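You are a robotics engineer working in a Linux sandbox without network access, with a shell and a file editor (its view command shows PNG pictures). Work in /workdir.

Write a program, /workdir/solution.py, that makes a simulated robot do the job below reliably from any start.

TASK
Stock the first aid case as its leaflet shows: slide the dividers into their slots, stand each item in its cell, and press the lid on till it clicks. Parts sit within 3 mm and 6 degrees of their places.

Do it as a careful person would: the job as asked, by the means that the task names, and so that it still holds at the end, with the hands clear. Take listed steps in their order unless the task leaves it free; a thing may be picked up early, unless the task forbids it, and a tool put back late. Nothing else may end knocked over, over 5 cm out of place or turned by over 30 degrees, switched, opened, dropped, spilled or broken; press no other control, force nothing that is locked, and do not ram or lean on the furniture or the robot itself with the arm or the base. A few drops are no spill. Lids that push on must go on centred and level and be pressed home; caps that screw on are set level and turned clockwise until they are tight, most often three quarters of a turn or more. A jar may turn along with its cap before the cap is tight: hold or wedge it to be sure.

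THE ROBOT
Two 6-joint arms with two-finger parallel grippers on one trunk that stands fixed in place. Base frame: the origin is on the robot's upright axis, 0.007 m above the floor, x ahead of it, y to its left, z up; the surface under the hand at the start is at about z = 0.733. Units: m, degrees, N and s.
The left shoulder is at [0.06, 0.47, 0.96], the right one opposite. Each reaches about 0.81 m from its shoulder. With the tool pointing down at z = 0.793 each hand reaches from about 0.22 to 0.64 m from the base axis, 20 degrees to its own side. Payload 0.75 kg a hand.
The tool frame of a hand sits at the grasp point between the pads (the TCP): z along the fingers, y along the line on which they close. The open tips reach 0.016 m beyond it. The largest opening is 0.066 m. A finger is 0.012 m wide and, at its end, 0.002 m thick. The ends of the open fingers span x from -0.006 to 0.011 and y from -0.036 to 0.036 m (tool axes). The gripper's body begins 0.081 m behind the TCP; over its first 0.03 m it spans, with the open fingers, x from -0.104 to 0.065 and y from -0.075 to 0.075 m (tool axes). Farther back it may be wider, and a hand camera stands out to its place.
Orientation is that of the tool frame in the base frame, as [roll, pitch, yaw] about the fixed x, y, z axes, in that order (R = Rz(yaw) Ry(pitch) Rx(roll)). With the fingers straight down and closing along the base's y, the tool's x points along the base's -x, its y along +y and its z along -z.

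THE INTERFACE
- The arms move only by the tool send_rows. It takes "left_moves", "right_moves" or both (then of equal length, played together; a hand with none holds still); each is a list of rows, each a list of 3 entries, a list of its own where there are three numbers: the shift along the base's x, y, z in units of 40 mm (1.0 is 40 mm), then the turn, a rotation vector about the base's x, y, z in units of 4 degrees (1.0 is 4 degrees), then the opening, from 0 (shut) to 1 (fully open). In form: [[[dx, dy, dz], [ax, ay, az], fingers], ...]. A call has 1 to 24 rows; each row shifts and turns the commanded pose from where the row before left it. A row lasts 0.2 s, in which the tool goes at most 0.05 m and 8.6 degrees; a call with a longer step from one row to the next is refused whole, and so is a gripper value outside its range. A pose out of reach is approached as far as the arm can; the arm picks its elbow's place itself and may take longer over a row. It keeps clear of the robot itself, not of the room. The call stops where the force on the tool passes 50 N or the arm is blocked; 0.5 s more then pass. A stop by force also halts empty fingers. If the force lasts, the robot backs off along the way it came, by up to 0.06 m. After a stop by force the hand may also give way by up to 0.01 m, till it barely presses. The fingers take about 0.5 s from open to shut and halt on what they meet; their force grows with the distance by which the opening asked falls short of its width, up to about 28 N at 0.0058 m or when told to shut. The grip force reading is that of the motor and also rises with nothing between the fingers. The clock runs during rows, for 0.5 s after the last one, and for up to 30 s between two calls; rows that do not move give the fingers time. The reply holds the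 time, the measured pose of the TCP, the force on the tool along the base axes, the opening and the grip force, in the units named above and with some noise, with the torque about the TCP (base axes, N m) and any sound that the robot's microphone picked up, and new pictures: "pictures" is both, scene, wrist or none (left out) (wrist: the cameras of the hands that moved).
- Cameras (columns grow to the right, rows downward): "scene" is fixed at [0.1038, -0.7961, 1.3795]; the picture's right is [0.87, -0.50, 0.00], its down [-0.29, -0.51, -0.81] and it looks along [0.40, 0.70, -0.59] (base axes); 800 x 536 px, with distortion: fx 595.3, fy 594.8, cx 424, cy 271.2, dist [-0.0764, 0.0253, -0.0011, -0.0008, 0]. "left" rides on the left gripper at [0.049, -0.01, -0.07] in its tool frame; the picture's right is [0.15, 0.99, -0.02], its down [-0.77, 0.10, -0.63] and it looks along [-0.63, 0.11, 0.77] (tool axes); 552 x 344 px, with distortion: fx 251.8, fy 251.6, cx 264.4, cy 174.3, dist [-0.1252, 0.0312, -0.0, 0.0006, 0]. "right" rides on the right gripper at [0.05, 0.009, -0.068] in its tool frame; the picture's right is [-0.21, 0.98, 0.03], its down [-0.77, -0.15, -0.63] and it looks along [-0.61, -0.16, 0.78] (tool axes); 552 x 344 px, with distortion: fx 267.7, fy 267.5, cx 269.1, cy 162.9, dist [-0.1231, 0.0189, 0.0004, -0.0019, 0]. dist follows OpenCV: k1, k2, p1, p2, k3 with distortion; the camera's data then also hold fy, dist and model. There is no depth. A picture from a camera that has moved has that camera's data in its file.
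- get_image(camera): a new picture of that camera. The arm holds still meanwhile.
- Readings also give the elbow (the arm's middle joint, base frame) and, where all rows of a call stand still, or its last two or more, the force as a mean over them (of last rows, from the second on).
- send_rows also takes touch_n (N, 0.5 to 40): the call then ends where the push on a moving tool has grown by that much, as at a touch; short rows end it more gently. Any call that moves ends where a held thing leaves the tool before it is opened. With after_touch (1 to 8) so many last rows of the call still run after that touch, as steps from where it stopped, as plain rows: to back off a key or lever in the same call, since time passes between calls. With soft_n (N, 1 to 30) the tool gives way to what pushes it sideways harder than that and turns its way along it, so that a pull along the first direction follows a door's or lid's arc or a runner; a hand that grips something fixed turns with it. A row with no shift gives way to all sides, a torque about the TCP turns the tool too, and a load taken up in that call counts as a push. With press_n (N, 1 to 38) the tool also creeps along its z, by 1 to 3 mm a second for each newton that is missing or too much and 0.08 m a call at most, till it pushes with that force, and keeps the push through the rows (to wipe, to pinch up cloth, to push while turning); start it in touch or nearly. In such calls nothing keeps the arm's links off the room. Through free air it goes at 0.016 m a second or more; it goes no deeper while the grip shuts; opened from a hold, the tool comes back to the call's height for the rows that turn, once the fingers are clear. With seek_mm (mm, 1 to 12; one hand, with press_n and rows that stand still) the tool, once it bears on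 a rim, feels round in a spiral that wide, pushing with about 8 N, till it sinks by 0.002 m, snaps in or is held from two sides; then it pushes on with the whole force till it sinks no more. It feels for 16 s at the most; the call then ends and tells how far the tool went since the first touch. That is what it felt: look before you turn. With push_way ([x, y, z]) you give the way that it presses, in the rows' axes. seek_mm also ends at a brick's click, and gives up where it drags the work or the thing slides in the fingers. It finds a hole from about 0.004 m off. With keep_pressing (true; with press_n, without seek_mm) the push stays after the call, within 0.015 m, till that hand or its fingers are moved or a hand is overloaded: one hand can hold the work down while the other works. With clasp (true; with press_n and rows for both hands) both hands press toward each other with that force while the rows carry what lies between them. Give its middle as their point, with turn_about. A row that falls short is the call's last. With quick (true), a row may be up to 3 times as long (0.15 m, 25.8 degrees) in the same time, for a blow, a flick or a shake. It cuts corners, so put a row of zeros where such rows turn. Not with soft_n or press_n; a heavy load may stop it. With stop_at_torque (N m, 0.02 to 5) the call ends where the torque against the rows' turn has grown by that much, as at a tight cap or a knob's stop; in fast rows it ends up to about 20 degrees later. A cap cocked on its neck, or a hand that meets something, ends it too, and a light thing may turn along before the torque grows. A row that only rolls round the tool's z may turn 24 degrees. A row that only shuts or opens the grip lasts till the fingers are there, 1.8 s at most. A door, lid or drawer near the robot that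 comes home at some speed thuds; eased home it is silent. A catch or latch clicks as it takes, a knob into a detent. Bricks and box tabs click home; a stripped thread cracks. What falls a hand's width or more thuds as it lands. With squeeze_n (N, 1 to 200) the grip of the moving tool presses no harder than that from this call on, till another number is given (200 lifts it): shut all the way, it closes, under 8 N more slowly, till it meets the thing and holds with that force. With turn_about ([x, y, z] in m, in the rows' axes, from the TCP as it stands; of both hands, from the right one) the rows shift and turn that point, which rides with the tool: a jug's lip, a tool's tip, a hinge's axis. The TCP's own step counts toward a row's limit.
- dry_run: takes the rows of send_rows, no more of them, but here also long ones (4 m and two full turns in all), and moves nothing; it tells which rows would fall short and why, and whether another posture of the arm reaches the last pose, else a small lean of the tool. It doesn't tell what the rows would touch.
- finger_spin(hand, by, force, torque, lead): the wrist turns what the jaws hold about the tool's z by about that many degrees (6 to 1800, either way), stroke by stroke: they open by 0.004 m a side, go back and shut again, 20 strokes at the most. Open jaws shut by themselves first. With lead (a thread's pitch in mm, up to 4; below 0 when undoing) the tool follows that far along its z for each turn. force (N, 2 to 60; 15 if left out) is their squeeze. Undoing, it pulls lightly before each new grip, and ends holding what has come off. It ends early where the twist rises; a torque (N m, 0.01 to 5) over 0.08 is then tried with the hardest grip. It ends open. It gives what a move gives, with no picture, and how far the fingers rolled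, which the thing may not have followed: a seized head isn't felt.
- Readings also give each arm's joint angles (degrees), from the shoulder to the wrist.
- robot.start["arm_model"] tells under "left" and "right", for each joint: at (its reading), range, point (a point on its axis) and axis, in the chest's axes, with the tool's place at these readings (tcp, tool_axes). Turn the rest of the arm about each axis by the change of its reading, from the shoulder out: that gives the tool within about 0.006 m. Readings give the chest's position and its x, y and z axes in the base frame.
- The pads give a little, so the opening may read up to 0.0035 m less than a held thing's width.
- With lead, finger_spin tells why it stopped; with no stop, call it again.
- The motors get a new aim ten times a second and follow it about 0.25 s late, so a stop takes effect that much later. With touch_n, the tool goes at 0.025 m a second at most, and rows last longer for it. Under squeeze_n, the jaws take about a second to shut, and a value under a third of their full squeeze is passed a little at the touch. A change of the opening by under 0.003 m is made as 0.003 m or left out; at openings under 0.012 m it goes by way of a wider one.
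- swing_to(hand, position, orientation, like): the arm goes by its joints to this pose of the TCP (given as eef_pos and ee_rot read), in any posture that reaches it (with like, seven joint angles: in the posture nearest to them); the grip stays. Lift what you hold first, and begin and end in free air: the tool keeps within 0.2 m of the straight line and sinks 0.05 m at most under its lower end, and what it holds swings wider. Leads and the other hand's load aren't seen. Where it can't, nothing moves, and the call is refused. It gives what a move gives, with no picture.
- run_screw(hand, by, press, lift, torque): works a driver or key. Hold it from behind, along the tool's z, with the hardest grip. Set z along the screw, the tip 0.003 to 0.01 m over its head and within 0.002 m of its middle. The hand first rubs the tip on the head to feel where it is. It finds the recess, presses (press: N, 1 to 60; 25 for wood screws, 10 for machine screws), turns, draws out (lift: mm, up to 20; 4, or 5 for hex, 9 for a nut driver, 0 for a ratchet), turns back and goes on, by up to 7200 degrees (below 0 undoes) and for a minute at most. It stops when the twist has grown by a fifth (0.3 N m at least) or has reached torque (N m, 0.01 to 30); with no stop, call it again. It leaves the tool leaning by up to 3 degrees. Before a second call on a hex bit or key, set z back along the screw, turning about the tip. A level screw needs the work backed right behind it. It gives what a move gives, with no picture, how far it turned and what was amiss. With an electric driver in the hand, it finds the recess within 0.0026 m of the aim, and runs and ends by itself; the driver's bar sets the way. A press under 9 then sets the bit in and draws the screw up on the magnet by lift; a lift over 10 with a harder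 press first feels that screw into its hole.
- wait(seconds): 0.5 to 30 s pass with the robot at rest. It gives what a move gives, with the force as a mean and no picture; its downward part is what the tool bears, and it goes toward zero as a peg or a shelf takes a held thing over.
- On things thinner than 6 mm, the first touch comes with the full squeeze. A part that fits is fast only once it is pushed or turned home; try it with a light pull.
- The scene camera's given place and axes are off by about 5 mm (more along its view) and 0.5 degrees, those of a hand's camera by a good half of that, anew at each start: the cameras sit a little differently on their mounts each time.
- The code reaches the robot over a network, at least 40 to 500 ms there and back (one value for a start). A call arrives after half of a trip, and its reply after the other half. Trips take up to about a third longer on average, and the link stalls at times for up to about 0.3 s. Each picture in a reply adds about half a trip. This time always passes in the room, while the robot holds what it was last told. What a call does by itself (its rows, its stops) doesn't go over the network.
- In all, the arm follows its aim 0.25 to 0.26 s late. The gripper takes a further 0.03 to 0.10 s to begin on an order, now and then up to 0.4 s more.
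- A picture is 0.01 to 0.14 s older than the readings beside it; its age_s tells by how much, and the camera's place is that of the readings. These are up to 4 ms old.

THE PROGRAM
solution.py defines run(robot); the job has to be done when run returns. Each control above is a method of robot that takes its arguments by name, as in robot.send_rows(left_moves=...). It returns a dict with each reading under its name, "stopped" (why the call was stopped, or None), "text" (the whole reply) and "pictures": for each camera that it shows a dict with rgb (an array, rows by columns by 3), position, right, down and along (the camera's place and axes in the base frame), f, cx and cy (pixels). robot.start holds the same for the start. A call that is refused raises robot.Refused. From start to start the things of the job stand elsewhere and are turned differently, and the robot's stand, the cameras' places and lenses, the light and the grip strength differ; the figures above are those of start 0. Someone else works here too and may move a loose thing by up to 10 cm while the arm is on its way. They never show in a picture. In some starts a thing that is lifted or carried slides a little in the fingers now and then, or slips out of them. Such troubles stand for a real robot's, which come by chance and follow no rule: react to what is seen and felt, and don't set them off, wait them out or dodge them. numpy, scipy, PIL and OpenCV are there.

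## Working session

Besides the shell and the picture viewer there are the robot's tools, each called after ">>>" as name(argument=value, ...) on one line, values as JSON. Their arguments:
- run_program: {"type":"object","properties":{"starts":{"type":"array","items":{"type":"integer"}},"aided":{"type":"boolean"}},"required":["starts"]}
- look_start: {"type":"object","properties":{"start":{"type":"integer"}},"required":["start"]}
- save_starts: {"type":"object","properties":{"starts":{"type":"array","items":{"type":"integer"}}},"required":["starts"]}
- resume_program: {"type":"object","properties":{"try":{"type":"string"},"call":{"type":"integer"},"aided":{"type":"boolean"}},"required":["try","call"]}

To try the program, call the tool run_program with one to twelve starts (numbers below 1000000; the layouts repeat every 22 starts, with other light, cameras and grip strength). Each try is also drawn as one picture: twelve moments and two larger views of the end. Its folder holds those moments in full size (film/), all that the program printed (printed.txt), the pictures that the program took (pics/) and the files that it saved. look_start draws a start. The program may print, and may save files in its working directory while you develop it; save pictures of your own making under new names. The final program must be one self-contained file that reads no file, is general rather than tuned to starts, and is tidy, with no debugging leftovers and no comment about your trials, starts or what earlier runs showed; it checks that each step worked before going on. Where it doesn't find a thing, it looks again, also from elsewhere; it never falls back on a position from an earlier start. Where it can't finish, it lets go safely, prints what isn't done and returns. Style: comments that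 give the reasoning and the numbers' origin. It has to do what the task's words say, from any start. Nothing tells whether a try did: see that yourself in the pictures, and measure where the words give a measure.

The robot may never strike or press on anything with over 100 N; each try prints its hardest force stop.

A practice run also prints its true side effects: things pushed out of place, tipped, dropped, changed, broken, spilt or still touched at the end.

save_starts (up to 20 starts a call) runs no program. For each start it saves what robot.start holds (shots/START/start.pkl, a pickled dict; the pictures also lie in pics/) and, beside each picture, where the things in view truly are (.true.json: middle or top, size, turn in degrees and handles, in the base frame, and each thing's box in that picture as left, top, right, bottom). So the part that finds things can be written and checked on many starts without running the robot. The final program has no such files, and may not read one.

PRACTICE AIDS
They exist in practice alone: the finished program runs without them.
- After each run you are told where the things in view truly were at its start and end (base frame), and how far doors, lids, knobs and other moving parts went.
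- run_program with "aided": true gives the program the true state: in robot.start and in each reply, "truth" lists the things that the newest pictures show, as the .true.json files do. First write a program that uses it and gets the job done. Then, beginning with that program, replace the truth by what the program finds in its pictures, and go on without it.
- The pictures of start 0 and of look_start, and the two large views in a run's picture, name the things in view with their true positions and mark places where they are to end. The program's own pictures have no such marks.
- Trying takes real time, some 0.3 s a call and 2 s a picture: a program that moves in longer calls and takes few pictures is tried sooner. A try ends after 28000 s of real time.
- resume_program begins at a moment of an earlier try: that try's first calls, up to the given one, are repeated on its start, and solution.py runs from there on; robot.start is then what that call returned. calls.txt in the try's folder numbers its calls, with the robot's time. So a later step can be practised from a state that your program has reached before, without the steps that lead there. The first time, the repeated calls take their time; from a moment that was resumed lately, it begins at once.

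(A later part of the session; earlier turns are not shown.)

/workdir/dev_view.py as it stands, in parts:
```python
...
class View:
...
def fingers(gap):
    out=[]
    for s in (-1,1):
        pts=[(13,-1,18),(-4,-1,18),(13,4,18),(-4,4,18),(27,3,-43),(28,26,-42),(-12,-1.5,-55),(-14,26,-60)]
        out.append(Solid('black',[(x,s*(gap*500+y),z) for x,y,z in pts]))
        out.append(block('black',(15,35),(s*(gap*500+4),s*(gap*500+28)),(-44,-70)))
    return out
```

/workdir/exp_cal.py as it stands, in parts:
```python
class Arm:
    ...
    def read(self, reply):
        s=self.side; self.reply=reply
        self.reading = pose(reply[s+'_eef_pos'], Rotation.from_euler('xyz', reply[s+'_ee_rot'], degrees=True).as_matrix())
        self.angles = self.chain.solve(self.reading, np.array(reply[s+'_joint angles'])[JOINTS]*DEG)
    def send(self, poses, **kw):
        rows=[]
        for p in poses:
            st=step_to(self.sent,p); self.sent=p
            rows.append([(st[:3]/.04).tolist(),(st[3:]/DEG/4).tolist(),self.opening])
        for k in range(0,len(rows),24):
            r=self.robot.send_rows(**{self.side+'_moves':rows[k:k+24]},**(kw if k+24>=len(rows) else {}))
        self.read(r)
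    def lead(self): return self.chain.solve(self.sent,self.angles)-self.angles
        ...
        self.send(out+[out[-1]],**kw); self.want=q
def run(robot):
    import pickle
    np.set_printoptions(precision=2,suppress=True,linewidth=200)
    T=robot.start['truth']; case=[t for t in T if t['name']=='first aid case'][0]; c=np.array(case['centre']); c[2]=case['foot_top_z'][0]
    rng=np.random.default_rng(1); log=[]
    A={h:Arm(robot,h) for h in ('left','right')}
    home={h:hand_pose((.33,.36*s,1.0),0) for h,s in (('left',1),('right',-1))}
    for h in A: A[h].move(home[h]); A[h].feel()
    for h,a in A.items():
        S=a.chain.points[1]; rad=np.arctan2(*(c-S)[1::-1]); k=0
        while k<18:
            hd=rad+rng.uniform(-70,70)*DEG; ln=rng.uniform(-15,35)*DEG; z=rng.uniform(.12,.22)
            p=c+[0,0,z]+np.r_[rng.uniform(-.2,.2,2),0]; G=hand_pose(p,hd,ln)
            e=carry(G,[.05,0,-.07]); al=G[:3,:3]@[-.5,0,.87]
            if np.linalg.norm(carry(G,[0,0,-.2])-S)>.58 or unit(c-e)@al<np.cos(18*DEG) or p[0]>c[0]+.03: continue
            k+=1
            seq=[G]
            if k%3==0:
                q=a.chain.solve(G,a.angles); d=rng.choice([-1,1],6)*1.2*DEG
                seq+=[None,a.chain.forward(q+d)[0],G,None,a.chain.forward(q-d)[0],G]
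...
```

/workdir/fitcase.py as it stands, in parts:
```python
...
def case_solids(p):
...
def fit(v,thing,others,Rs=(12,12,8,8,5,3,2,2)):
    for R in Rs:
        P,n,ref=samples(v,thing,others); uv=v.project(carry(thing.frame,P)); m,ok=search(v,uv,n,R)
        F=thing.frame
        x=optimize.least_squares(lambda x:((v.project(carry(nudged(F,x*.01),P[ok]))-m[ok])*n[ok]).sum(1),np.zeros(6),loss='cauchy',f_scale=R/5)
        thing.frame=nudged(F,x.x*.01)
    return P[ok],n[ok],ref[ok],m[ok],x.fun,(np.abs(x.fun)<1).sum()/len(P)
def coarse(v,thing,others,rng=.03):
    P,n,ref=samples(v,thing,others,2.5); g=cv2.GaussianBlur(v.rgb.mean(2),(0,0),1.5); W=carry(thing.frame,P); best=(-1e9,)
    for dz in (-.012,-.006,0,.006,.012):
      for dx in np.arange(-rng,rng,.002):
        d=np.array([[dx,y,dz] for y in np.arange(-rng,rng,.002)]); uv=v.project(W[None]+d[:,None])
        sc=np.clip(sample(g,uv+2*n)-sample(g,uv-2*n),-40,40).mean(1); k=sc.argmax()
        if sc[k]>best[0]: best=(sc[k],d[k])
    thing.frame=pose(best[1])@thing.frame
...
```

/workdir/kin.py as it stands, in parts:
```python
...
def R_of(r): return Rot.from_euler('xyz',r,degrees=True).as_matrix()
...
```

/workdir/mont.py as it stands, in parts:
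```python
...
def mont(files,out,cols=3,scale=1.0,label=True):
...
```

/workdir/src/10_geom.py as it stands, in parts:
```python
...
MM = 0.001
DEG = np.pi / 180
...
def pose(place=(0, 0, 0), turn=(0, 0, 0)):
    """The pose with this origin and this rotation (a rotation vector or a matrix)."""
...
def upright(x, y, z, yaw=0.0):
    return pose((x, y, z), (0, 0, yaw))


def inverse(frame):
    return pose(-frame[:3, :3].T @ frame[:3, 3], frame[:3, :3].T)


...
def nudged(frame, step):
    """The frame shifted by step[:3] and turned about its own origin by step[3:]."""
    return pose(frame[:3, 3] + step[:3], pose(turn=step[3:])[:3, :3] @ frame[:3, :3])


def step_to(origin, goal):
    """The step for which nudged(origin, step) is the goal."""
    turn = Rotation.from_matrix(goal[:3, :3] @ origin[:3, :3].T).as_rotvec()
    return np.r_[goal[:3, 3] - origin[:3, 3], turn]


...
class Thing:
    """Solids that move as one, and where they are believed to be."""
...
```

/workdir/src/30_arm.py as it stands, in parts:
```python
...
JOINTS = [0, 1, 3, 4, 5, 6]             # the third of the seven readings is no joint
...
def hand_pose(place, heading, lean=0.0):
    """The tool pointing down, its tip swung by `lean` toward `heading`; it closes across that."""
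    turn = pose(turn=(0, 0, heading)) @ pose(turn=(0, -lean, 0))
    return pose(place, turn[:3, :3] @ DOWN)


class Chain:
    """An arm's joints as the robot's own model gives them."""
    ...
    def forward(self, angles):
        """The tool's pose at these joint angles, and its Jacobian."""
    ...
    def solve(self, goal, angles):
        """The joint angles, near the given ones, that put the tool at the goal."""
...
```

>>> run_program(starts=[0,10,16], aided=true)

```text
start 0: the program ran to its end; ended at 208 s after 120 calls; force stops 0; side effects: none; picture: runs/006_start0/film.png
truly, at the start (base frame, m): first aid case middle [0.492, 0.014, 0.751], turned -85.0 degrees; case divider middle [0.328, -0.207, 0.759], turned -82.0 degrees; case divider middle [0.338, -0.269, 0.759], turned 93.0 degrees; case divider middle [0.34, -0.345, 0.759], turned 95.0 degrees; case divider middle [0.345, -0.409, 0.759], turned -87.0 degrees; case divider middle [0.397, -0.212, 0.759], turned 95.0 degrees; case divider middle [0.409, -0.285, 0.759], turned 99.0 degrees; case divider middle [0.382, -0.327, 0.759], turned 91.0 degrees; case divider middle [0.413, -0.404, 0.759], turned 95.0 degrees; eye wash bottle middle [0.325, 0.208, 0.77], turned -135.0 degrees; burn gel jar middle [0.336, 0.39, 0.764], turned 94.0 degrees; bandage strip box middle [0.482, 0.225, 0.769], turned -83.0 degrees; gauze pad box middle [0.456, 0.418, 0.765], turned -165.0 degrees; elastic bandage middle [0.407, 0.246, 0.764]; exam glove box middle [0.476, 0.319, 0.767], turned 62.0 degrees; iodine bottle middle [0.388, 0.347, 0.771], turned -101.0 degrees
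truly, at the end (base frame, m): first aid case middle [0.492, 0.014, 0.751], turned -85.0 degrees; case divider middle [0.328, -0.207, 0.759], turned -82.0 degrees; case divider middle [0.338, -0.269, 0.759], turned 93.0 degrees; case divider middle [0.34, -0.345, 0.759], turned 95.0 degrees; case divider middle [0.345, -0.409, 0.759], turned -87.0 degrees; case divider middle [0.397, -0.212, 0.759], turned 95.0 degrees; case divider middle [0.409, -0.285, 0.759], turned 99.0 degrees; case divider middle [0.382, -0.327, 0.759], turned 91.0 degrees; case divider middle [0.413, -0.404, 0.759], turned 95.0 degrees; eye wash bottle middle [0.325, 0.208, 0.77], turned -135.0 degrees; burn gel jar middle [0.336, 0.39, 0.764], turned 94.0 degrees; bandage strip box middle [0.482, 0.225, 0.769], turned -83.0 degrees; gauze pad box middle [0.456, 0.418, 0.765], turned -165.0 degrees; elastic bandage middle [0.407, 0.246, 0.764]; exam glove box middle [0.476, 0.319, 0.767], turned 62.0 degrees; iodine bottle middle [0.388, 0.347, 0.771], turned -101.0 degrees
feel [[ 0.52  0.57 -0.28 -0.19 -0.19  0.51]
 [ 0.17 -0.09  0.41 -0.72 -0.32  0.58]
 [ 0.33  0.66 -0.42 -0.11 -0.16  0.2 ]
 [-0.03 -0.06  0.36 -0.52 -0.37  0.32]]
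feel [[ 0.64  0.8  -0.16 -0.63 -0.56  0.44]
 [ 0.42 -0.21  0.78 -1.04 -1.12  0.82]
 [ 0.51  0.97 -0.19 -0.45 -0.57  0.58]
 [ 0.66 -0.12  0.61 -1.2  -0.89  0.79]]

start 10: the program ran to its end; ended at 223 s after 120 calls; force stops 0; side effects: none; picture: runs/006_start10/film.png
truly, at the start (base frame, m): first aid case middle [0.452, -0.003, 0.753], turned -101.0 degrees; case divider middle [0.285, -0.203, 0.76], turned 90.0 degrees; case divider middle [0.277, -0.279, 0.76], turned 84.0 degrees; case divider middle [0.274, -0.325, 0.76], turned 66.0 degrees; case divider middle [0.281, -0.389, 0.76], turned 99.0 degrees; case divider middle [0.354, -0.2, 0.76], turned 79.0 degrees; case divider middle [0.339, -0.268, 0.76], turned 91.0 degrees; case divider middle [0.342, -0.327, 0.76], turned 71.0 degrees; case divider middle [0.33, -0.414, 0.76], turned 84.0 degrees; eye wash bottle middle [0.408, 0.336, 0.772], turned 128.0 degrees; burn gel jar middle [0.317, 0.433, 0.766], turned 68.0 degrees; bandage strip box middle [0.397, 0.229, 0.771], turned 74.0 degrees; gauze pad box middle [0.491, 0.417, 0.767], turned -32.0 degrees; elastic bandage middle [0.331, 0.233, 0.765]; exam glove box middle [0.584, 0.322, 0.765], turned 78.0 degrees; iodine bottle middle [0.322, 0.358, 0.773], turned -131.0 degrees
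truly, at the end (base frame, m): first aid case middle [0.452, -0.003, 0.753], turned -101.0 degrees; case divider middle [0.285, -0.203, 0.76], turned 90.0 degrees; case divider middle [0.277, -0.279, 0.76], turned 84.0 degrees; case divider middle [0.274, -0.325, 0.76], turned 66.0 degrees; case divider middle [0.281, -0.389, 0.76], turned 99.0 degrees; case divider middle [0.354, -0.2, 0.76], turned 79.0 degrees; case divider middle [0.339, -0.268, 0.76], turned 91.0 degrees; case divider middle [0.342, -0.327, 0.76], turned 71.0 degrees; case divider middle [0.33, -0.414, 0.76], turned 84.0 degrees; burn gel jar middle [0.317, 0.433, 0.766], turned 68.0 degrees; bandage strip box middle [0.397, 0.229, 0.771], turned 74.0 degrees; gauze pad box middle [0.491, 0.417, 0.767], turned -32.0 degrees; elastic bandage middle [0.331, 0.233, 0.765]; exam glove box middle [0.584, 0.322, 0.765], turned 78.0 degrees; cold spray can middle [0.421, 0.446, 0.774], turned 9.0 degrees; alcohol wipe box middle [0.481, 0.251, 0.768], turned -65.0 degrees
feel [[ 0.84  0.88 -0.36 -0.58 -0.37  0.85]
 [ 0.39 -0.2   0.68 -1.09 -0.9   0.49]
 [ 0.71  0.78 -0.41 -0.71 -0.28  0.85]
 [ 0.66 -0.34  0.88 -1.13 -1.05  1.08]]
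feel [[ 0.51  0.54 -0.23 -0.32 -0.25  0.5 ]
 [ 0.62 -0.01  0.37 -1.12 -0.56  0.74]
 [ 0.53  0.93 -0.51 -0.42 -0.31  0.33]
 [ 0.52 -0.04  0.4  -0.84 -0.65  0.87]]

start 16: the program ran to its end; ended at 229 s after 120 calls; force stops 0; side effects: none; picture: runs/006_start16/film.png
truly, at the start (base frame, m): first aid case middle [0.459, 0.116, 0.752], turned -80.0 degrees; case divider middle [0.368, -0.126, 0.759], turned 91.0 degrees; case divider middle [0.388, -0.233, 0.759], turned 109.0 degrees; case divider middle [0.399, -0.276, 0.759], turned 102.0 degrees; case divider middle [0.399, -0.323, 0.759], turned 108.0 degrees; case divider middle [0.437, -0.111, 0.759], turned 101.0 degrees; case divider middle [0.457, -0.219, 0.759], turned 91.0 degrees; case divider middle [0.459, -0.287, 0.759], turned 98.0 degrees; case divider middle [0.47, -0.339, 0.759], turned 101.0 degrees; eye wash bottle middle [0.361, 0.332, 0.771], turned 136.0 degrees; burn gel jar middle [0.256, 0.437, 0.765], turned -120.0 degrees; bandage strip box middle [0.445, 0.333, 0.77], turned -18.0 degrees; gauze pad box middle [0.406, 0.466, 0.766], turned 99.0 degrees; elastic bandage middle [0.345, 0.422, 0.764]; exam glove box middle [0.423, 0.393, 0.768], turned -168.0 degrees; iodine bottle middle [0.298, 0.363, 0.772], turned 55.0 degrees
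truly, at the end (base frame, m): first aid case middle [0.459, 0.116, 0.752], turned -80.0 degrees; case divider middle [0.368, -0.126, 0.759], turned 91.0 degrees; case divider middle [0.388, -0.233, 0.759], turned 109.0 degrees; case divider middle [0.399, -0.276, 0.759], turned 102.0 degrees; case divider middle [0.399, -0.323, 0.759], turned 108.0 degrees; case divider middle [0.437, -0.111, 0.759], turned 101.0 degrees; case divider middle [0.457, -0.219, 0.759], turned 91.0 degrees; case divider middle [0.459, -0.287, 0.759], turned 98.0 degrees; case divider middle [0.47, -0.339, 0.759], turned 101.0 degrees; eye wash bottle middle [0.361, 0.332, 0.771], turned 136.0 degrees; burn gel jar middle [0.256, 0.437, 0.765], turned -120.0 degrees; bandage strip box middle [0.445, 0.333, 0.77], turned -18.0 degrees; gauze pad box middle [0.406, 0.466, 0.766], turned 99.0 degrees; elastic bandage middle [0.345, 0.422, 0.764]; exam glove box middle [0.423, 0.393, 0.768], turned -168.0 degrees; iodine bottle middle [0.298, 0.363, 0.772], turned 55.0 degrees
feel [[ 0.45  0.9  -0.68 -0.21 -0.11  0.25]
 [ 0.36 -0.21  0.8  -1.01 -1.12  0.74]
 [ 0.67  0.84 -0.68 -0.5  -0.04  1.02]
 [ 0.52 -0.19  0.39 -0.98 -0.63  0.98]]
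feel [[ 0.36  0.81 -0.27 -0.56 -0.26  0.28]
 [ 0.06 -0.32  0.86 -0.9  -1.04  0.42]
 [ 0.5   0.86 -0.26 -0.6  -0.21  0.83]
 [ 0.31 -0.25  0.87 -1.13 -1.14  0.63]]
```

```bash
cd /workdir; cat > ana6.py <<'E'
from fitcase import *
exec(open('src/30_arm.py').read())
import sys
PC=dict(pitch=25,L=125.2,W=64.2,h=36,fl=6.4,rib=4.4,sp=6,sprib=10,hs=36,hr=36,slot=1.9,ch=1.45,cz=3); S=case_solids(PC)
for n in sys.argv[1:]:
    st,log=pickle.load(open(f'runs/006_start{n}/log.pkl','rb'))
    case=[t for t in st['truth'] if t['name']=='first aid case'][0]; true=upright(*case['centre'][:2],case['foot_top_z'][0],case['yaw']*DEG)
    out=[]
    for l in log:
        h=l['h'];r=l['r'];v=View(r['pictures'][h]); T=pose(r[h+'_eef_pos'],R_of(r[h+'_ee_rot'])); F=Thing('f',fingers(.066),T)
        c=Thing('c',S,true.copy()); coarse(v,c,[F],.024); fit(v,c,[F],(10,10,6,4,3)); f0=c.frame; best=None
        for k in (0,-1,1):
            c.frame=f0@pose((k*.025,0,0)); o=fit(v,c,[F],(3,2))
            if best is None or o[5]>best[0][5]: best=(o,c.frame)
        l=dict(l); l['r']={k:x for k,x in r.items() if k!='pictures'}; l.update(cam=v.frame,T=T,case=best[1],qual=best[0][5],n=len(best[0][0])); out.append(l)
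    st.pop('pictures'); pickle.dump((st,true,out),open(f'cal{n}.pkl','wb'))
E
export OMP_NUM_THREADS=1 OPENBLAS_NUM_THREADS=1; (python3 ana6.py 0 & python3 ana6.py 10 16; wait); python3 -c "
from fitcase import *
st,true,L=pickle.load(open('cal0.pkl','rb'))
np.set_printoptions(precision=1,floatmode='fixed',sign=' ')
for l in L[:14]+L[42:66]:
    e=step_to(l['T'],true@inverse(l['case'])@l['T']); m=step_to(l['goal'],l['T'])
    print(l['h'][0],round(l['qual'],2),'hid',e[:3]*1000,e[3:]/DEG,'miss',m[:3]*1000,(l['q']-l['want'])/DEG*l['way'])
"
```

```text
l 0.93 hid [-0.7  4.1 -1.4] [-1.6  1.8  1.9] miss [-0.6  3.0 -3.2] [-0.3 -0.1 -0.8  0.0  0.6 -0.5]
l 0.93 hid [-0.6  3.9 -1.6] [-1.6  1.8  1.9] miss [-1.1  2.3 -4.0] [-0.1  0.0 -0.8 -0.0 -0.7  0.1]
l 0.87 hid [-3.9 24.8 -0.1] [-2.2  1.8  1.2] miss [-1.4  1.9 -3.8] [-0.0 -0.2 -1.1 -0.2 -0.7  0.1]
l 0.86 hid [-3.8 25.1 -0.2] [-2.2  1.8  1.1] miss [-0.8  1.0 -4.0] [-0.2  0.2 -0.4 -0.4 -0.2 -0.4]
l 0.88 hid [-1.1  3.4 -5.4] [-1.0  2.4  1.1] miss [-0.6  2.3 -6.3] [ 0.2  0.4 -0.7  0.7 -0.2  0.1]
l 0.9 hid [-0.9  3.1 -5.2] [-1.0  2.4  1.2] miss [-0.9  2.0 -3.1] [-0.3 -0.2  0.5 -0.9 -0.1 -0.8]
l 0.87 hid [-1.7  3.3 -4.6] [-1.0  2.5  1.1] miss [ -0.2   3.8 -13.4] [ 0.2 -1.3 -0.4  0.9  0.2  0.3]
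l 0.94 hid [-1.9 -0.6  4.7] [-1.5  2.1  1.7] miss [-1.8  1.5 -6.6] [ 0.5 -0.7 -0.4  1.2  0.0  0.6]
l 0.94 hid [-2.1 -0.7  3.1] [-1.6  1.9  1.7] miss [-1.0  1.9 -3.1] [-0.5 -0.4 -0.0 -0.8  0.5 -0.5]
l 0.82 hid [-3.6 27.3 -4.3] [-1.0  2.4  1.4] miss [-0.9  2.2 -4.9] [ 0.3  0.3 -0.5  1.0 -0.1  0.4]
l 0.83 hid [-3.9 26.9 -3.6] [-1.0  2.4  1.5] miss [-1.9  3.6 -5.4] [-0.3  0.1 -1.1 -0.8 -0.2 -0.7]
l 0.97 hid [-2.6 -0.7  0.6] [-2.0  1.9  1.5] miss [-2.2  1.7 -9.3] [ 0.2 -0.6 -1.0  0.5 -0.7  0.1]
l 0.96 hid [-2.6 -0.7  0.6] [-1.9  1.9  1.5] miss [-2.1  1.9 -9.2] [-0.1 -0.5 -1.0  0.2 -0.7 -0.4]
l 0.96 hid [-2.6 -0.5  1.0] [-1.9  1.9  1.5] miss [-0.1  2.9 -2.1] [ 0.4 -0.3  0.9 -0.3  0.6  0.3]
r 0.96 hid [ 4.1 -0.7 -4.4] [-1.4  1.8  0.6] miss [-1.4 -0.1 -3.9] [-0.3  0.2 -0.3  1.0 -0.1  0.3]
r 0.94 hid [ 4.1 -1.0 -4.9] [-1.4  1.8  0.6] miss [-0.2 -0.0 -3.0] [-0.1 -0.5  0.3 -0.2  0.4 -0.3]
r 0.99 hid [ 8.3 -4.4 -3.8] [-2.0  1.4  0.4] miss [ 1.4 -2.7 -7.9] [-0.3 -0.7  0.5  0.1  0.4 -0.5]
r 0.98 hid [ 8.6 -4.8 -3.8] [-2.0  1.5  0.5] miss [-0.7 -1.4 -7.3] [-0.1 -0.5 -0.7 -0.2 -0.6  0.4]
r 0.97 hid [ 6.3 -4.0 -3.4] [-1.7  1.6  0.5] miss [ 0.4 -1.0 -4.1] [ 0.2  0.5 -0.0 -0.3 -0.0  0.3]
r 0.95 hid [ 5.9 -4.4 -4.8] [-1.7  1.7  0.6] miss [ 0.8 -1.1 -9.6] [ 0.2 -1.0 -0.2 -0.2  0.4 -0.4]
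r 0.96 hid [ 6.4 -4.3 -3.5] [-1.7  1.6  0.6] miss [-0.5 -1.2 -4.2] [-0.3  0.2  0.5  0.6 -0.3  0.4]
r 0.97 hid [ 8.0 -2.7 -5.7] [-1.6  1.6  0.6] miss [-2.2 -2.1 -6.7] [ 0.1 -0.6  0.3 -0.5 -0.2 -0.9]
r 0.98 hid [ 7.9 -2.5 -5.7] [-1.6  1.6  0.6] miss [-1.8 -3.0 -7.1] [ 0.2 -0.6  0.4 -0.3 -0.0 -0.9]
r 0.84 hid [ 12.9 -12.2   0.3] [-2.1  0.7 -0.6] miss [ 0.1 -2.6 -6.1] [ 0.1  0.6 -0.3  0.8  0.2  0.0]
r 0.83 hid [ 12.8 -12.2   0.6] [-2.1  0.7 -0.6] miss [ -0.0  -3.6 -13.4] [-0.0 -1.2  0.5 -0.6  0.1 -0.1]
r 0.95 hid [ 0.6  2.1 -4.2] [-1.0  1.9  1.3] miss [-1.1 -0.1 -3.4] [ 0.4  0.7  0.3  1.3  0.8  1.2]
r 0.95 hid [ 0.8  2.0 -4.1] [-1.1  1.9  1.3] miss [-1.1  0.0  1.3] [ 0.3 -0.1 -0.3  1.0  0.9 -0.8]
r 0.96 hid [ 0.8  1.9 -4.3] [-0.9  2.0  1.3] miss [ 0.6 -2.2 -7.7] [-0.6 -1.2  0.4 -1.0 -0.8  1.1]
r 0.9 hid [ 6.9 -2.8 -3.5] [-1.8  1.6  0.6] miss [ 0.5 -3.7 -6.6] [-0.3  0.2 -0.9 -0.2 -0.4 -0.5]
r 0.91 hid [ 6.9 -3.1 -3.6] [-1.8  1.5  0.6] miss [ 0.4 -2.6 -7.1] [-0.2  0.3 -0.8 -0.1 -0.5 -0.5]
r 0.92 hid [ 10.9 -32.7  -3.4] [-2.0  1.5  0.6] miss [ -2.4  -0.2 -10.7] [-0.2 -0.9  0.5  0.0  0.6 -0.4]
r 0.94 hid [ 11.2 -32.7  -4.3] [-1.9  1.5  0.6] miss [ -2.0  -1.6 -11.3] [-0.1 -0.9  0.7 -0.1  0.6  0.1]
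r 0.88 hid [-1.7  2.3 -2.6] [-0.9  2.2  1.4] miss [-1.8 -0.1 -4.9] [ 0.3  1.1  0.8  0.9  1.3  0.3]
r 0.89 hid [-1.3  2.6 -3.0] [-0.9  2.2  1.4] miss [ 1.8 -0.7 -2.0] [-0.4 -0.8  1.0 -0.7 -0.9  0.6]
r 0.87 hid [-1.8  2.1 -2.9] [-0.9  2.2  1.4] miss [ -1.9  -1.0 -12.9] [ 0.3 -2.1 -1.1  0.8 -1.6 -0.2]
r 0.96 hid [ 9.1 -2.6 -5.5] [-1.8  1.3  0.4] miss [-0.2 -3.7 -5.2] [-0.6 -0.3  0.7 -1.2  0.6 -2.0]
r 0.96 hid [ 9.4 -2.4 -5.9] [-1.9  1.2  0.3] miss [ 1.1 -2.0 -3.8] [-0.4 -0.5 -0.0 -0.5 -0.1 -0.9]
r 0.83 hid [ 16.8 -11.7  -0.6] [-2.1 -0.0 -0.6] miss [ 0.8 -2.1 -2.4] [ 0.1  0.1 -0.5  1.0 -0.2  0.1]
```

```bash
cd /workdir; python3 -c "import matplotlib; print(matplotlib.__version__)"; python3 -c "
from fitcase import *
exec(open('src/30_arm.py').read())
np.set_printoptions(precision=2,floatmode='fixed',sign=' ')
st,true,L=pickle.load(open('cal0.pkl','rb'))
ch=Chain(st,'right'); prev=None
for l in L[42:70]:
    r=l['r']; q=np.array(r['right_joint angles'])[JOINTS]*DEG; T,J=ch.forward(q); tau=J.T@np.r_[r['right_force'],r['right_torque']]
    print(''.join('+' if w>0 else '-' for w in l['way']),'lead',l['lead']/DEG,'q-qr',(l['q']-q)/DEG,'tau',tau[:3])
"
```

```text
++-++- lead [ 0.30  0.28 -0.77 -0.71  0.31  0.11] q-qr [ 0.03 -0.09  0.23  0.00 -0.14  0.10] tau [ 0.08  0.56  2.87]
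+---++ lead [ 0.10 -1.05 -0.10 -0.54 -0.18  0.40] q-qr [ 0.04 -0.10  0.21 -0.00 -0.10  0.13] tau [ 0.26  0.75  0.24]
+-+--+ lead [ 0.32 -1.22 -0.07 -0.23  0.21  0.68] q-qr [ 0.06  0.01  0.05  0.00  0.03  0.01] tau [ 0.14  0.19 -3.54]
+---+- lead [ 0.12 -1.03 -1.09 -0.48  0.81  0.28] q-qr [-0.02 -0.07  0.10  0.07 -0.10  0.01] tau [ 0.18  2.69  0.77]
-+--+- lead [ 0.21  0.07 -0.47 -0.58  0.23  0.17] q-qr [ 0.07  0.01  0.04 -0.03 -0.02 -0.01] tau [ 0.36  0.99  3.41]
-----+ lead [ 0.23 -1.51 -0.60 -0.53  0.16  0.58] q-qr [ 0.05 -0.06  0.08  0.02 -0.09 -0.02] tau [-0.22  1.03 -1.77]
+++++- lead [ 0.30  0.33 -0.07 -0.29  0.52  0.21] q-qr [ 0.01 -0.04  0.22  0.07 -0.11 -0.04] tau [-0.57 -1.31 -0.60]
--+--+ lead [ 0.12 -1.17  0.18 -0.78 -0.42  1.06] q-qr [ 0.06 -0.05  0.07  0.01  0.02 -0.01] tau [ 0.50  0.66 -3.00]
--+--+ lead [ 0.18 -1.12  0.02 -0.59 -0.25  1.06] q-qr [ 0.02  0.02  0.05  0.01  0.06  0.00] tau [-0.00  0.60 -2.32]
++--++ lead [-0.13 -0.05 -0.75  0.55  0.02  0.14] q-qr [ 0.02  0.00 -0.00  0.02 -0.01 -0.07] tau [-2.08  1.07  3.64]
--++-+ lead [-0.05 -1.72 -0.05  0.90 -0.14  0.25] q-qr [ 0.01 -0.03  0.16  0.06 -0.18 -0.06] tau [ 1.53  0.29 -3.27]
-+-++- lead [ 0.40 -0.16 -0.14 -0.99 -0.58  1.01] q-qr [ 0.02  0.05  0.07 -0.04 -0.01  0.06] tau [ 0.28  0.32  2.44]
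--++++ lead [ 0.29 -0.61  0.75 -0.68 -0.68  0.98] q-qr [ 0.03  0.05  0.04 -0.05 -0.01 -0.01] tau [-0.05 -0.74 -1.52]
+----- lead [ 0.66 -1.74 -0.08 -1.26 -0.99  0.97] q-qr [-0.00 -0.01  0.01 -0.05 -0.04  0.10] tau [-0.05  2.10  0.69]
++--++ lead [ 0.34  0.33 -1.29 -0.49  0.57  0.60] q-qr [-0.04  0.00  0.07 -0.02  0.00 -0.00] tau [-0.85  1.45  3.97]
++--++ lead [ 0.25  0.23 -1.20 -0.41  0.73  0.65] q-qr [-0.00 -0.06  0.09  0.03 -0.03 -0.05] tau [-0.05  1.99  4.44]
--++-+ lead [-0.21 -1.45 -0.09  0.26  0.37  0.52] q-qr [ 0.02 -0.02  0.10  0.01 -0.14  0.03] tau [ 0.33  0.20 -3.61]
--++-- lead [-0.13 -1.43 -0.24  0.43  0.33 -0.08] q-qr [-0.01  0.01  0.05 -0.02 -0.04  0.01] tau [ 0.47  0.46 -3.05]
-+-++- lead [ 0.25 -0.54  0.35 -0.65 -1.09  0.14] q-qr [ 0.04 -0.04  0.08 -0.02 -0.00  0.03] tau [ 0.55  0.74  2.65]
+----- lead [ 0.45 -1.36  0.55 -0.97 -1.13  0.47] q-qr [-0.03 -0.07  0.07  0.01 -0.00 -0.10] tau [-0.27  0.36 -0.13]
--++-+ lead [ 0.30 -2.64  1.58 -0.54 -1.83  0.36] q-qr [-0.01 -0.09  0.12  0.07 -0.10  0.01] tau [-0.77 -0.08 -4.16]
+-+--+ lead [ 0.60 -0.82 -0.24 -1.52  0.38  2.17] q-qr [-0.01 -0.03  0.02  0.11 -0.09 -0.14] tau [-0.14  0.54 -2.88]
+---++ lead [ 0.41 -1.00 -0.48 -0.80  0.28  1.08] q-qr [-0.00 -0.03 -0.03  0.12  0.00 -0.13] tau [-0.10  1.74 -0.10]
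++--++ lead [-0.05  0.40 -0.96  0.67  0.41  0.05] q-qr [-0.02 -0.08  0.05  0.02 -0.08  0.01] tau [-0.76  0.17  2.58]
++--++ lead [ 0.03  0.02 -0.43  0.29 -0.22  0.16] q-qr [-0.03 -0.01 -0.03  0.01  0.07  0.03] tau [-0.90  0.36  2.66]
-+-++- lead [ 0.05  0.66 -1.69 -0.13  1.16  0.09] q-qr [ 0.04  0.03 -0.01 -0.09  0.03  0.04] tau [ 0.50  1.70  4.21]
++--+- lead [ 0.25  0.13 -0.77 -0.51  0.49  0.12] q-qr [ 0.07 -0.04  0.08 -0.09 -0.10  0.00] tau [-0.36  1.48  3.81]
--++-+ lead [ 0.17 -1.65 -0.44 -0.33  0.51  0.43] q-qr [ 0.01 -0.01  0.12  0.01 -0.06 -0.01] tau [-0.29 -1.15 -4.92]Traceback (most recent call last):
  File "<string>", line 1, in <module>
    import matplotlib; print(matplotlib.__version__)
    ^^^^^^^^^^^^^^^^^
ModuleNotFoundError: No module named 'matplotlib'
```

```bash
cd /workdir; cat > ana7.py <<'E'
from fitcase import *
exec(open('src/30_arm.py').read())
np.set_printoptions(precision=2,floatmode='fixed',sign=' ')
for n in (0,10,16):
  st,true,L=pickle.load(open(f'cal{n}.pkl','rb'))
  for h in ('left','right'):
    ch=Chain(st,h); A=[];y=[];jj=[]
    for k,l in enumerate([l for l in L if l['h']==h]):
        T,J=ch.forward(l['q']); Ji=np.linalg.inv(J); B=np.eye(6);B[3:,3:]=T[:3,:3]
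        com=-.12*T[:3,2]; g=J.T@np.r_[0,0,-1,np.cross(com,[0,0,-1])]
        A.append(np.c_[np.diag(l['way']),Ji@B/DEG*[MM,MM,MM,DEG,DEG,DEG],np.eye(6),np.diag(g)]); y.append(l['lead']/DEG)
    A=np.concatenate(A);y=np.concatenate(y)
    for name,cols in (('cart',range(12)),('joint',[*range(6),*range(12,18)]),('all',range(24))):
        a=A[:,list(cols)]; x=np.linalg.lstsq(a,y,rcond=None)[0]; r=(y-a@x).reshape(-1,6)
        print(n,h,name,'res',r.std(0),x.reshape(-1,6)[:2].ravel() if name!='joint' else '')
    print('      ',x[12:])
print(r)
E
python3 ana7.py | head -48
```

```text
0 left cart res [ 0.14  0.30  0.34  0.23  0.30  0.21] [ 0.16  0.59  0.66  0.15 -0.05  0.18 -0.89  0.95  1.47 -0.32  0.51 -0.05]
0 left joint res [ 0.24  0.31  0.38  0.67  0.41  0.49] 
0 left all res [ 0.09  0.29  0.27  0.14  0.22  0.18] [  0.16   0.66   0.47   0.13   0.13   0.19  -1.28   0.81  -3.34  -0.41   0.93 -23.20]
       [   -0.02    -0.54    -1.11     0.03    -0.13   -23.27    -0.00    -0.59     1.99    -6.50    -0.78 -4344.89]
0 right cart res [ 0.14  0.38  0.35  0.23  0.35  0.26] [ 0.05  0.78  0.45  0.18  0.07  0.23 -2.08 -0.42  0.37  0.30  0.46  0.12]
0 right joint res [ 0.20  0.40  0.51  0.55  0.55  0.43] 
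0 right all res [ 0.10  0.35  0.25  0.17  0.23  0.22] [   0.06    0.73    0.34    0.14    0.14    0.21   -3.39    1.58   -4.36   -0.06    0.92 -385.26]
       [  -0.27   -0.19    0.09   -0.08   -0.16  385.14   -0.00   -1.67   -1.19   -6.59   -4.50 3070.84]
10 left cart res [ 0.18  0.26  0.28  0.27  0.20  0.28] [ 0.14  0.68  0.53  0.18  0.10  0.15 -1.17  1.22  0.08 -0.30  0.40 -0.15]
10 left joint res [ 0.26  0.27  0.32  0.62  0.27  0.46] 
10 left all res [ 0.11  0.23  0.23  0.13  0.19  0.23] [ 0.14  0.73  0.46  0.12  0.17  0.16 -2.67  1.23 -3.55 -0.32  0.87 76.76]
       [   -0.09     0.29    -3.02     0.03    -0.21    76.71    -0.00    -1.95     8.49    -7.44    -9.40 -2432.22]
10 right cart res [ 0.14  0.33  0.30  0.25  0.28  0.26] [ 0.06  0.58  0.50  0.20  0.10  0.17 -0.60 -0.71 -0.12  0.31  0.42  0.14]
10 right joint res [ 0.20  0.36  0.40  0.60  0.40  0.45] 
10 right all res [ 0.12  0.28  0.25  0.14  0.26  0.20] [   0.08    0.62    0.42    0.15    0.12    0.17   -1.45    0.44   -3.85    0.07    0.83 -342.34]
       [  -0.08    0.18   -1.45   -0.05   -0.18  342.37   -0.00   -2.25    4.06   -4.76   -2.37 1717.24]
16 left cart res [ 0.18  0.34  0.23  0.32  0.21  0.37] [ 0.11  0.49  0.61  0.15  0.22  0.14 -1.68  0.10 -2.20 -0.39  0.64  0.05]
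16 left joint res [ 0.36  0.36  0.33  0.86  0.51  0.88] 
16 left all res [ 0.13  0.25  0.16  0.25  0.20  0.34] [  0.12   0.60   0.45   0.11   0.17   0.15  -1.88  -0.41  -5.72   0.20   0.89 734.75]
       [   -0.11    -0.27    -0.62     0.00     0.09   734.68     0.00    -1.50     0.72     7.38    -3.05 -2777.65]
16 right cart res [ 0.16  0.31  0.29  0.28  0.31  0.21] [ 0.11  0.77  0.44  0.20  0.20  0.15 -1.97 -0.98  1.01  0.39  0.23  0.03]
16 right joint res [ 0.19  0.41  0.56  0.56  0.63  0.48] 
16 right all res [ 0.10  0.27  0.27  0.18  0.24  0.20] [  0.12   0.73   0.35   0.15   0.22   0.14  -0.34  -2.66  -3.46   0.67   0.69 133.89]
       [   0.20    0.20   -2.31    0.07   -0.12 -133.69    0.00   -1.90    5.97   -4.88   -7.25 -607.50]
[[-0.01 -0.12  0.20 -0.18 -0.32  0.22]
 [-0.04 -0.01  0.19 -0.12 -0.32  0.18]
 [-0.01 -0.13  0.05 -0.34 -0.04  0.26]
 [-0.23 -0.17  0.59 -0.19 -0.49 -0.11]
 [-0.16 -0.12  0.18  0.09 -0.22 -0.18]
 [-0.04  0.53  0.52  0.05 -0.17  0.03]
 [-0.08 -0.32 -0.43 -0.06  0.47 -0.00]
 [-0.08 -0.49  0.13  0.15 -0.23 -0.31]
 [-0.08 -0.26 -0.14  0.06  0.08  0.10]
 [-0.00  0.12 -0.48  0.12  0.44 -0.03]
 [-0.01 -0.08  0.33 -0.02 -0.19 -0.05]
 [ 0.02  0.01  0.14 -0.16  0.04  0.07]
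 [ 0.03 -0.02 -0.03  0.27 -0.07 -0.19]
 [ 0.18  0.13 -0.15 -0.28  0.26  0.25]
 [ 0.10  0.14 -0.16  0.17  0.22 -0.18]
 [ 0.13  0.27  0.43 -0.24 -0.28  0.15]
 [-0.07 -0.05 -0.06  0.28 -0.11 -0.01]
 [-0.09  0.65 -0.17  0.22 -0.04 -0.04]
 [-0.16  0.26 -0.42  0.35  0.18 -0.22]
 [ 0.10  0.16 -0.32 -0.05  0.23  0.32]
 [-0.06 -0.29 -0.11  0.08  0.02 -0.08]
 [ 0.09  0.03  0.10 -0.03  0.30 -0.08]
 [ 0.09 -0.03  0.07 -0.06  0.19 -0.04]
 [-0.09 -0.15  0.20  0.17  0.00 -0.44]
```

```bash
cd /workdir
python3 - <<'E'
s=open('exp_cal.py').read()
s=s[:s.index('def run')]+'''
def run(robot):
    import pickle
    a=Arm(robot,'right'); log=[]
    for P in [((.42,-.2,.9),0,0),((.3,-.4,.87),0,20),((.4,-.03,.87),0,10),((.45,.02,.87),10,30),((.42,0.0,.87),90,30),((.5,0.03,.87),50,30),((.42,-.2,.9),0,0)]:
        G=hand_pose(P[0],P[1]*DEG,P[2]*DEG); st=step_to(a.sent,G); s0=a.sent
        a.send([nudged(s0,st*t) for t in np.linspace(0,1,16)]+[G]); q=a.chain.solve(G,a.angles); L=[(0,a.reply,q)]
        for d in [2,1.5,1,.5,0,-.5,-1,-1.5,-1.7,-1.9,-1.5,-1,-.5,0,.5,1,1.2,1.4]:
            qc=q+d*DEG*np.array([1,1,1,1,1,1]); a.send([a.chain.forward(qc)[0]]); L.append((d,a.reply,qc))
        log.append((P,L))
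    pickle.dump((robot.start,log),open('log.pkl','wb'))
'''
open('exp2.py','w').write(s)
E
cat src/10_geom.py src/30_arm.py exp2.py > solution.py
```

```text
(no output)
```

>>> run_program(starts=[0], aided=true)

```text
start 0: the program crashed; ended at 95 s after 97 calls; force stops 0; side effects: none; picture: runs/007_start0/film.png
truly, at the start (base frame, m): first aid case middle [0.492, 0.014, 0.751], turned -85.0 degrees; case divider middle [0.328, -0.207, 0.759], turned -82.0 degrees; case divider middle [0.338, -0.269, 0.759], turned 93.0 degrees; case divider middle [0.34, -0.345, 0.759], turned 95.0 degrees; case divider middle [0.345, -0.409, 0.759], turned -87.0 degrees; case divider middle [0.397, -0.212, 0.759], turned 95.0 degrees; case divider middle [0.409, -0.285, 0.759], turned 99.0 degrees; case divider middle [0.382, -0.327, 0.759], turned 91.0 degrees; case divider middle [0.413, -0.404, 0.759], turned 95.0 degrees; eye wash bottle middle [0.325, 0.208, 0.77], turned -135.0 degrees; burn gel jar middle [0.336, 0.39, 0.764], turned 94.0 degrees; bandage strip box middle [0.482, 0.225, 0.769], turned -83.0 degrees; gauze pad box middle [0.456, 0.418, 0.765], turned -165.0 degrees; elastic bandage middle [0.407, 0.246, 0.764]; exam glove box middle [0.476, 0.319, 0.767], turned 62.0 degrees; iodine bottle middle [0.388, 0.347, 0.771], turned -101.0 degrees
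truly, at the end (base frame, m): first aid case middle [0.492, 0.014, 0.751], turned -85.0 degrees; case divider middle [0.328, -0.207, 0.759], turned -82.0 degrees; case divider middle [0.338, -0.269, 0.759], turned 93.0 degrees; case divider middle [0.34, -0.345, 0.759], turned 95.0 degrees; case divider middle [0.345, -0.409, 0.759], turned -87.0 degrees; case divider middle [0.397, -0.212, 0.759], turned 95.0 degrees; case divider middle [0.409, -0.285, 0.759], turned 99.0 degrees; case divider middle [0.382, -0.327, 0.759], turned 91.0 degrees; case divider middle [0.413, -0.404, 0.759], turned 95.0 degrees; eye wash bottle middle [0.325, 0.208, 0.77], turned -135.0 degrees; burn gel jar middle [0.336, 0.39, 0.764], turned 94.0 degrees; bandage strip box middle [0.482, 0.225, 0.769], turned -83.0 degrees; gauze pad box middle [0.456, 0.418, 0.765], turned -165.0 degrees; elastic bandage middle [0.407, 0.246, 0.764]; exam glove box middle [0.476, 0.319, 0.767], turned 62.0 degrees; iodine bottle middle [0.388, 0.347, 0.771], turned -101.0 degrees
Traceback (most recent call last):
  File "solution.py", line 235, in run
    qc=q+d*DEG*np.array([1,1,1,1,1,1]); a.send([a.chain.forward(qc)[0]]); L.append((d,a.reply,qc))
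                                        ~~~~~~^^^^^^^^^^^^^^^^^^^^^^^^^^
  File "solution.py", line 207, in send
    r=self.robot.send_rows(**{self.side+'_moves':rows[k:k+24]},**(kw if k+24>=len(rows) else {}))
Refused: row 1 steps farther than a row can; nothing moved
```

```bash
cd /workdir; cat > plot.py <<'E'
import cv2,numpy as np
def panel(series,xr,yr,w=230,h=170,title=''):
    im=np.full((h,w,3),255,np.uint8); f=lambda x,y:(int((x-xr[0])/(xr[1]-xr[0])*(w-1)),int((yr[1]-y)/(yr[1]-yr[0])*(h-1)))
    for y in np.arange(np.ceil(yr[0]),yr[1]): cv2.line(im,f(xr[0],y),f(xr[1],y),(200,200,200) if y else (90,90,90))
    for (xs,ys),c in zip(series,[(0,0,255),(255,0,0),(0,150,0)]):
        for i in range(len(xs)):
            cv2.circle(im,f(xs[i],ys[i]),2,c,-1)
            if i: cv2.line(im,f(xs[i-1],ys[i-1]),f(xs[i],ys[i]),c)
    cv2.putText(im,title,(3,12),0,.4,(0,0,0)); cv2.rectangle(im,(0,0),(w-1,h-1),(0,0,0)); return im
E
python3 -c "
from fitcase import *; from plot import *; from mont import mont
exec(open('src/30_arm.py').read())
import glob
st,log=pickle.load(open(sorted(glob.glob('runs/*_start0/log.pkl'))[-1],'rb')); ims=[]
for P,L in log:
    d=[l[0] for l in L]; q=np.array([np.array(l[1]['right_joint angles'])[JOINTS] for l in L]); lead=np.array([l[2] for l in L])/DEG-q
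    for j in range(6): ims.append(panel([(d,lead[:,j])],(-2.2,2.2),(-2.6,2.1),title=f'j{j+1} q={q[0,j]}'))
mont(ims,'v/a.png',6)
"
```

```text
Traceback (most recent call last):
  File "<string>", line 6, in <module>
    for P,L in log:
        ^^^
ValueError: too many values to unpack (expected 2)
```

View /workdir/v/a.png

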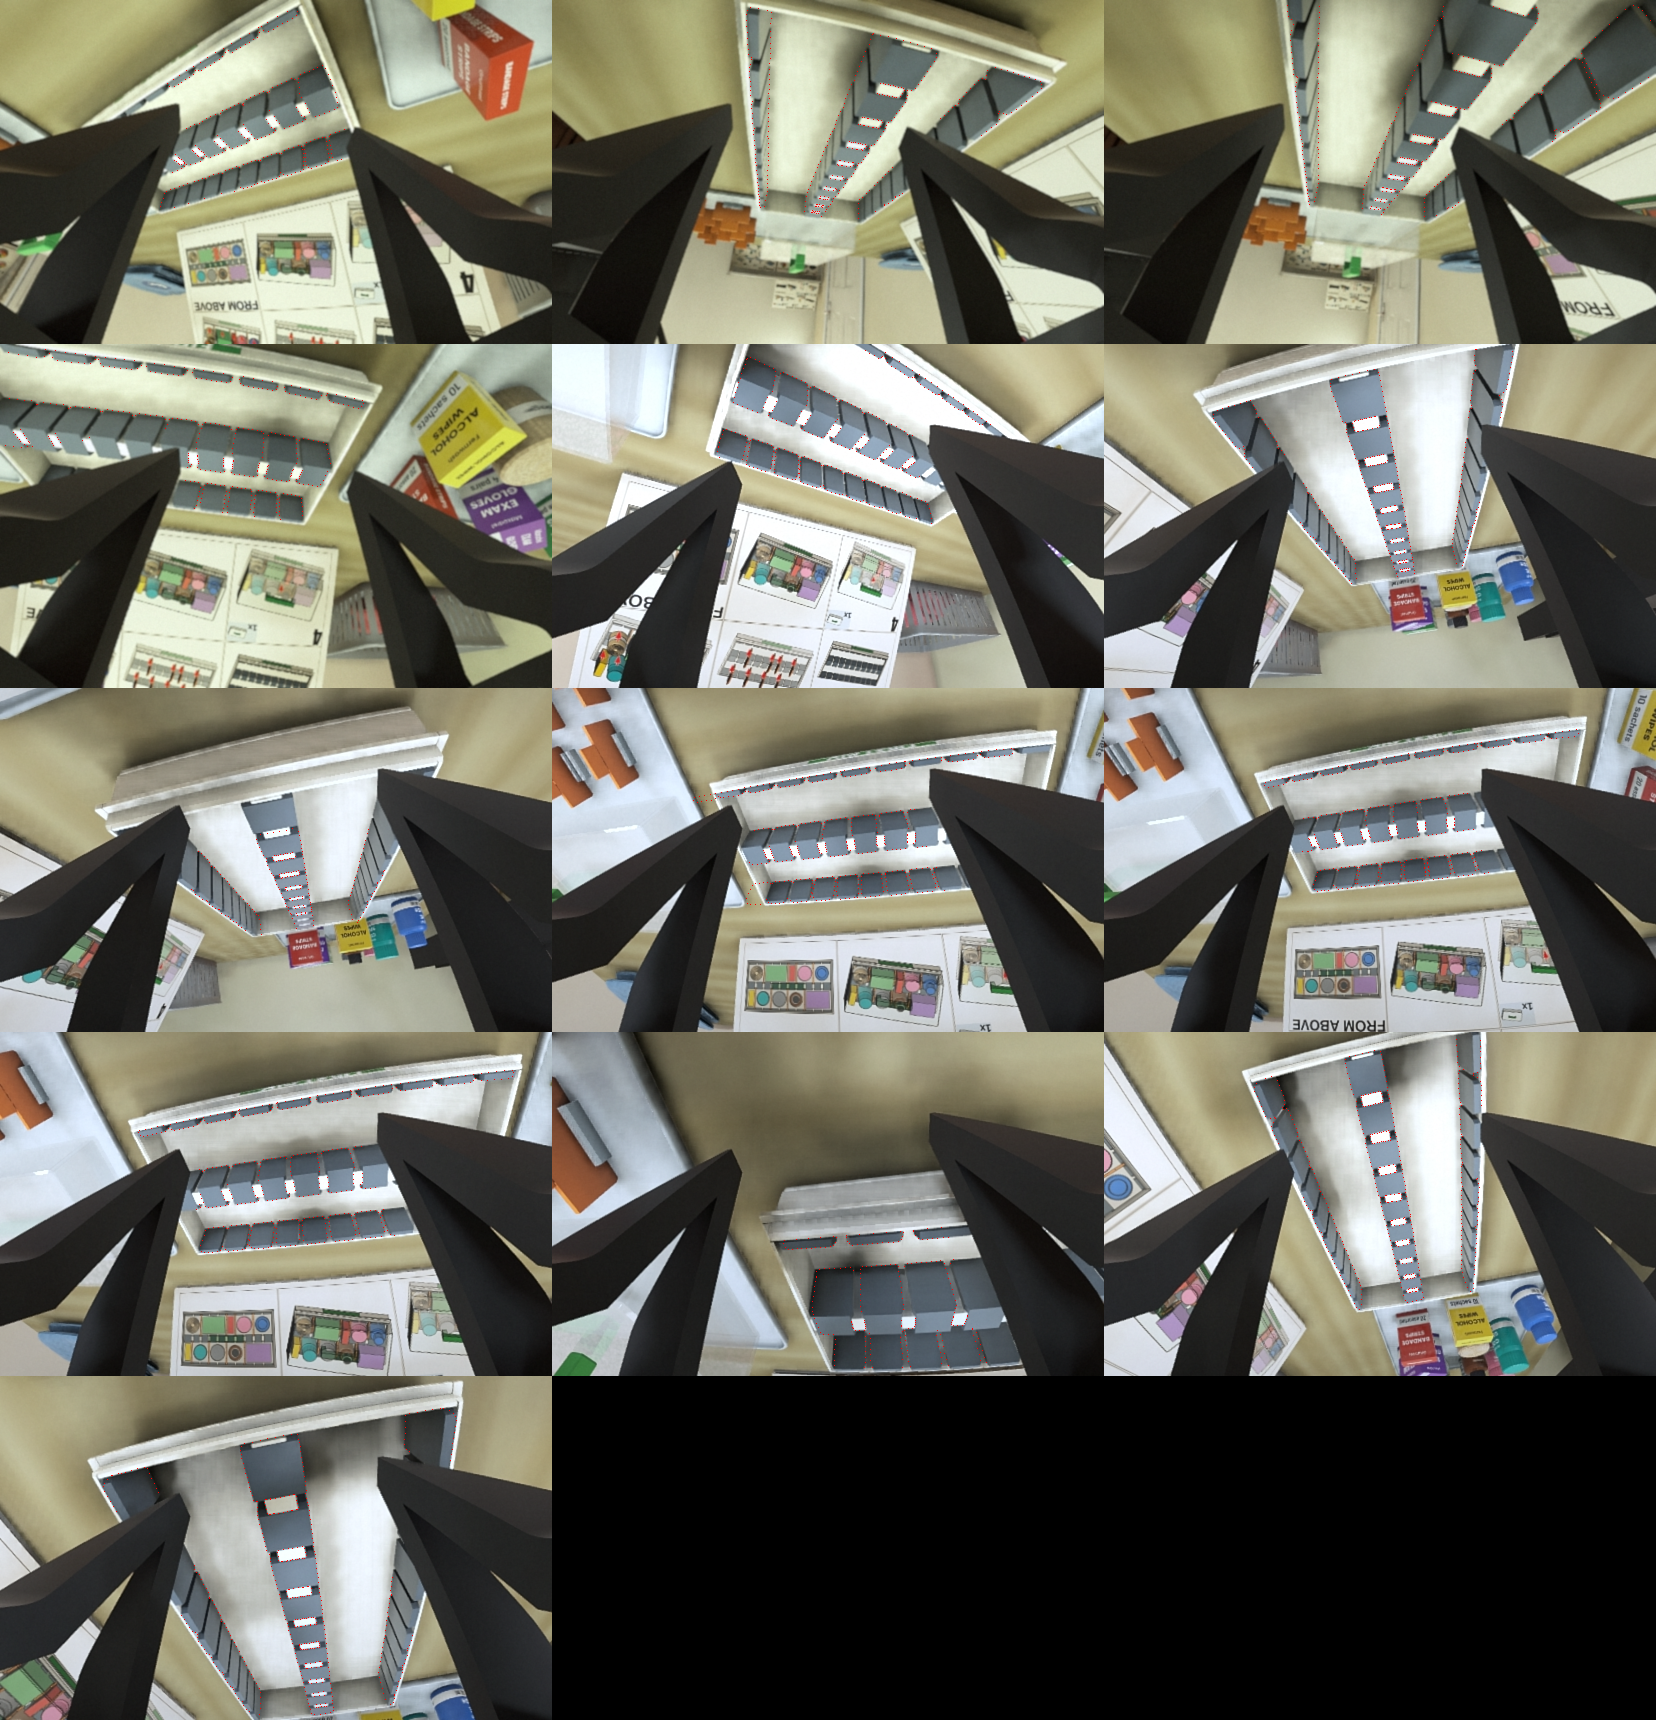

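```bash
cd /workdir; rm v/a.png; sed -i 's/for d in \[2,1.5,1,/for d in [1,2,1.5,1,/' exp2.py; cat src/10_geom.py src/30_arm.py exp2.py > solution.py
```

```text
(no output)
```

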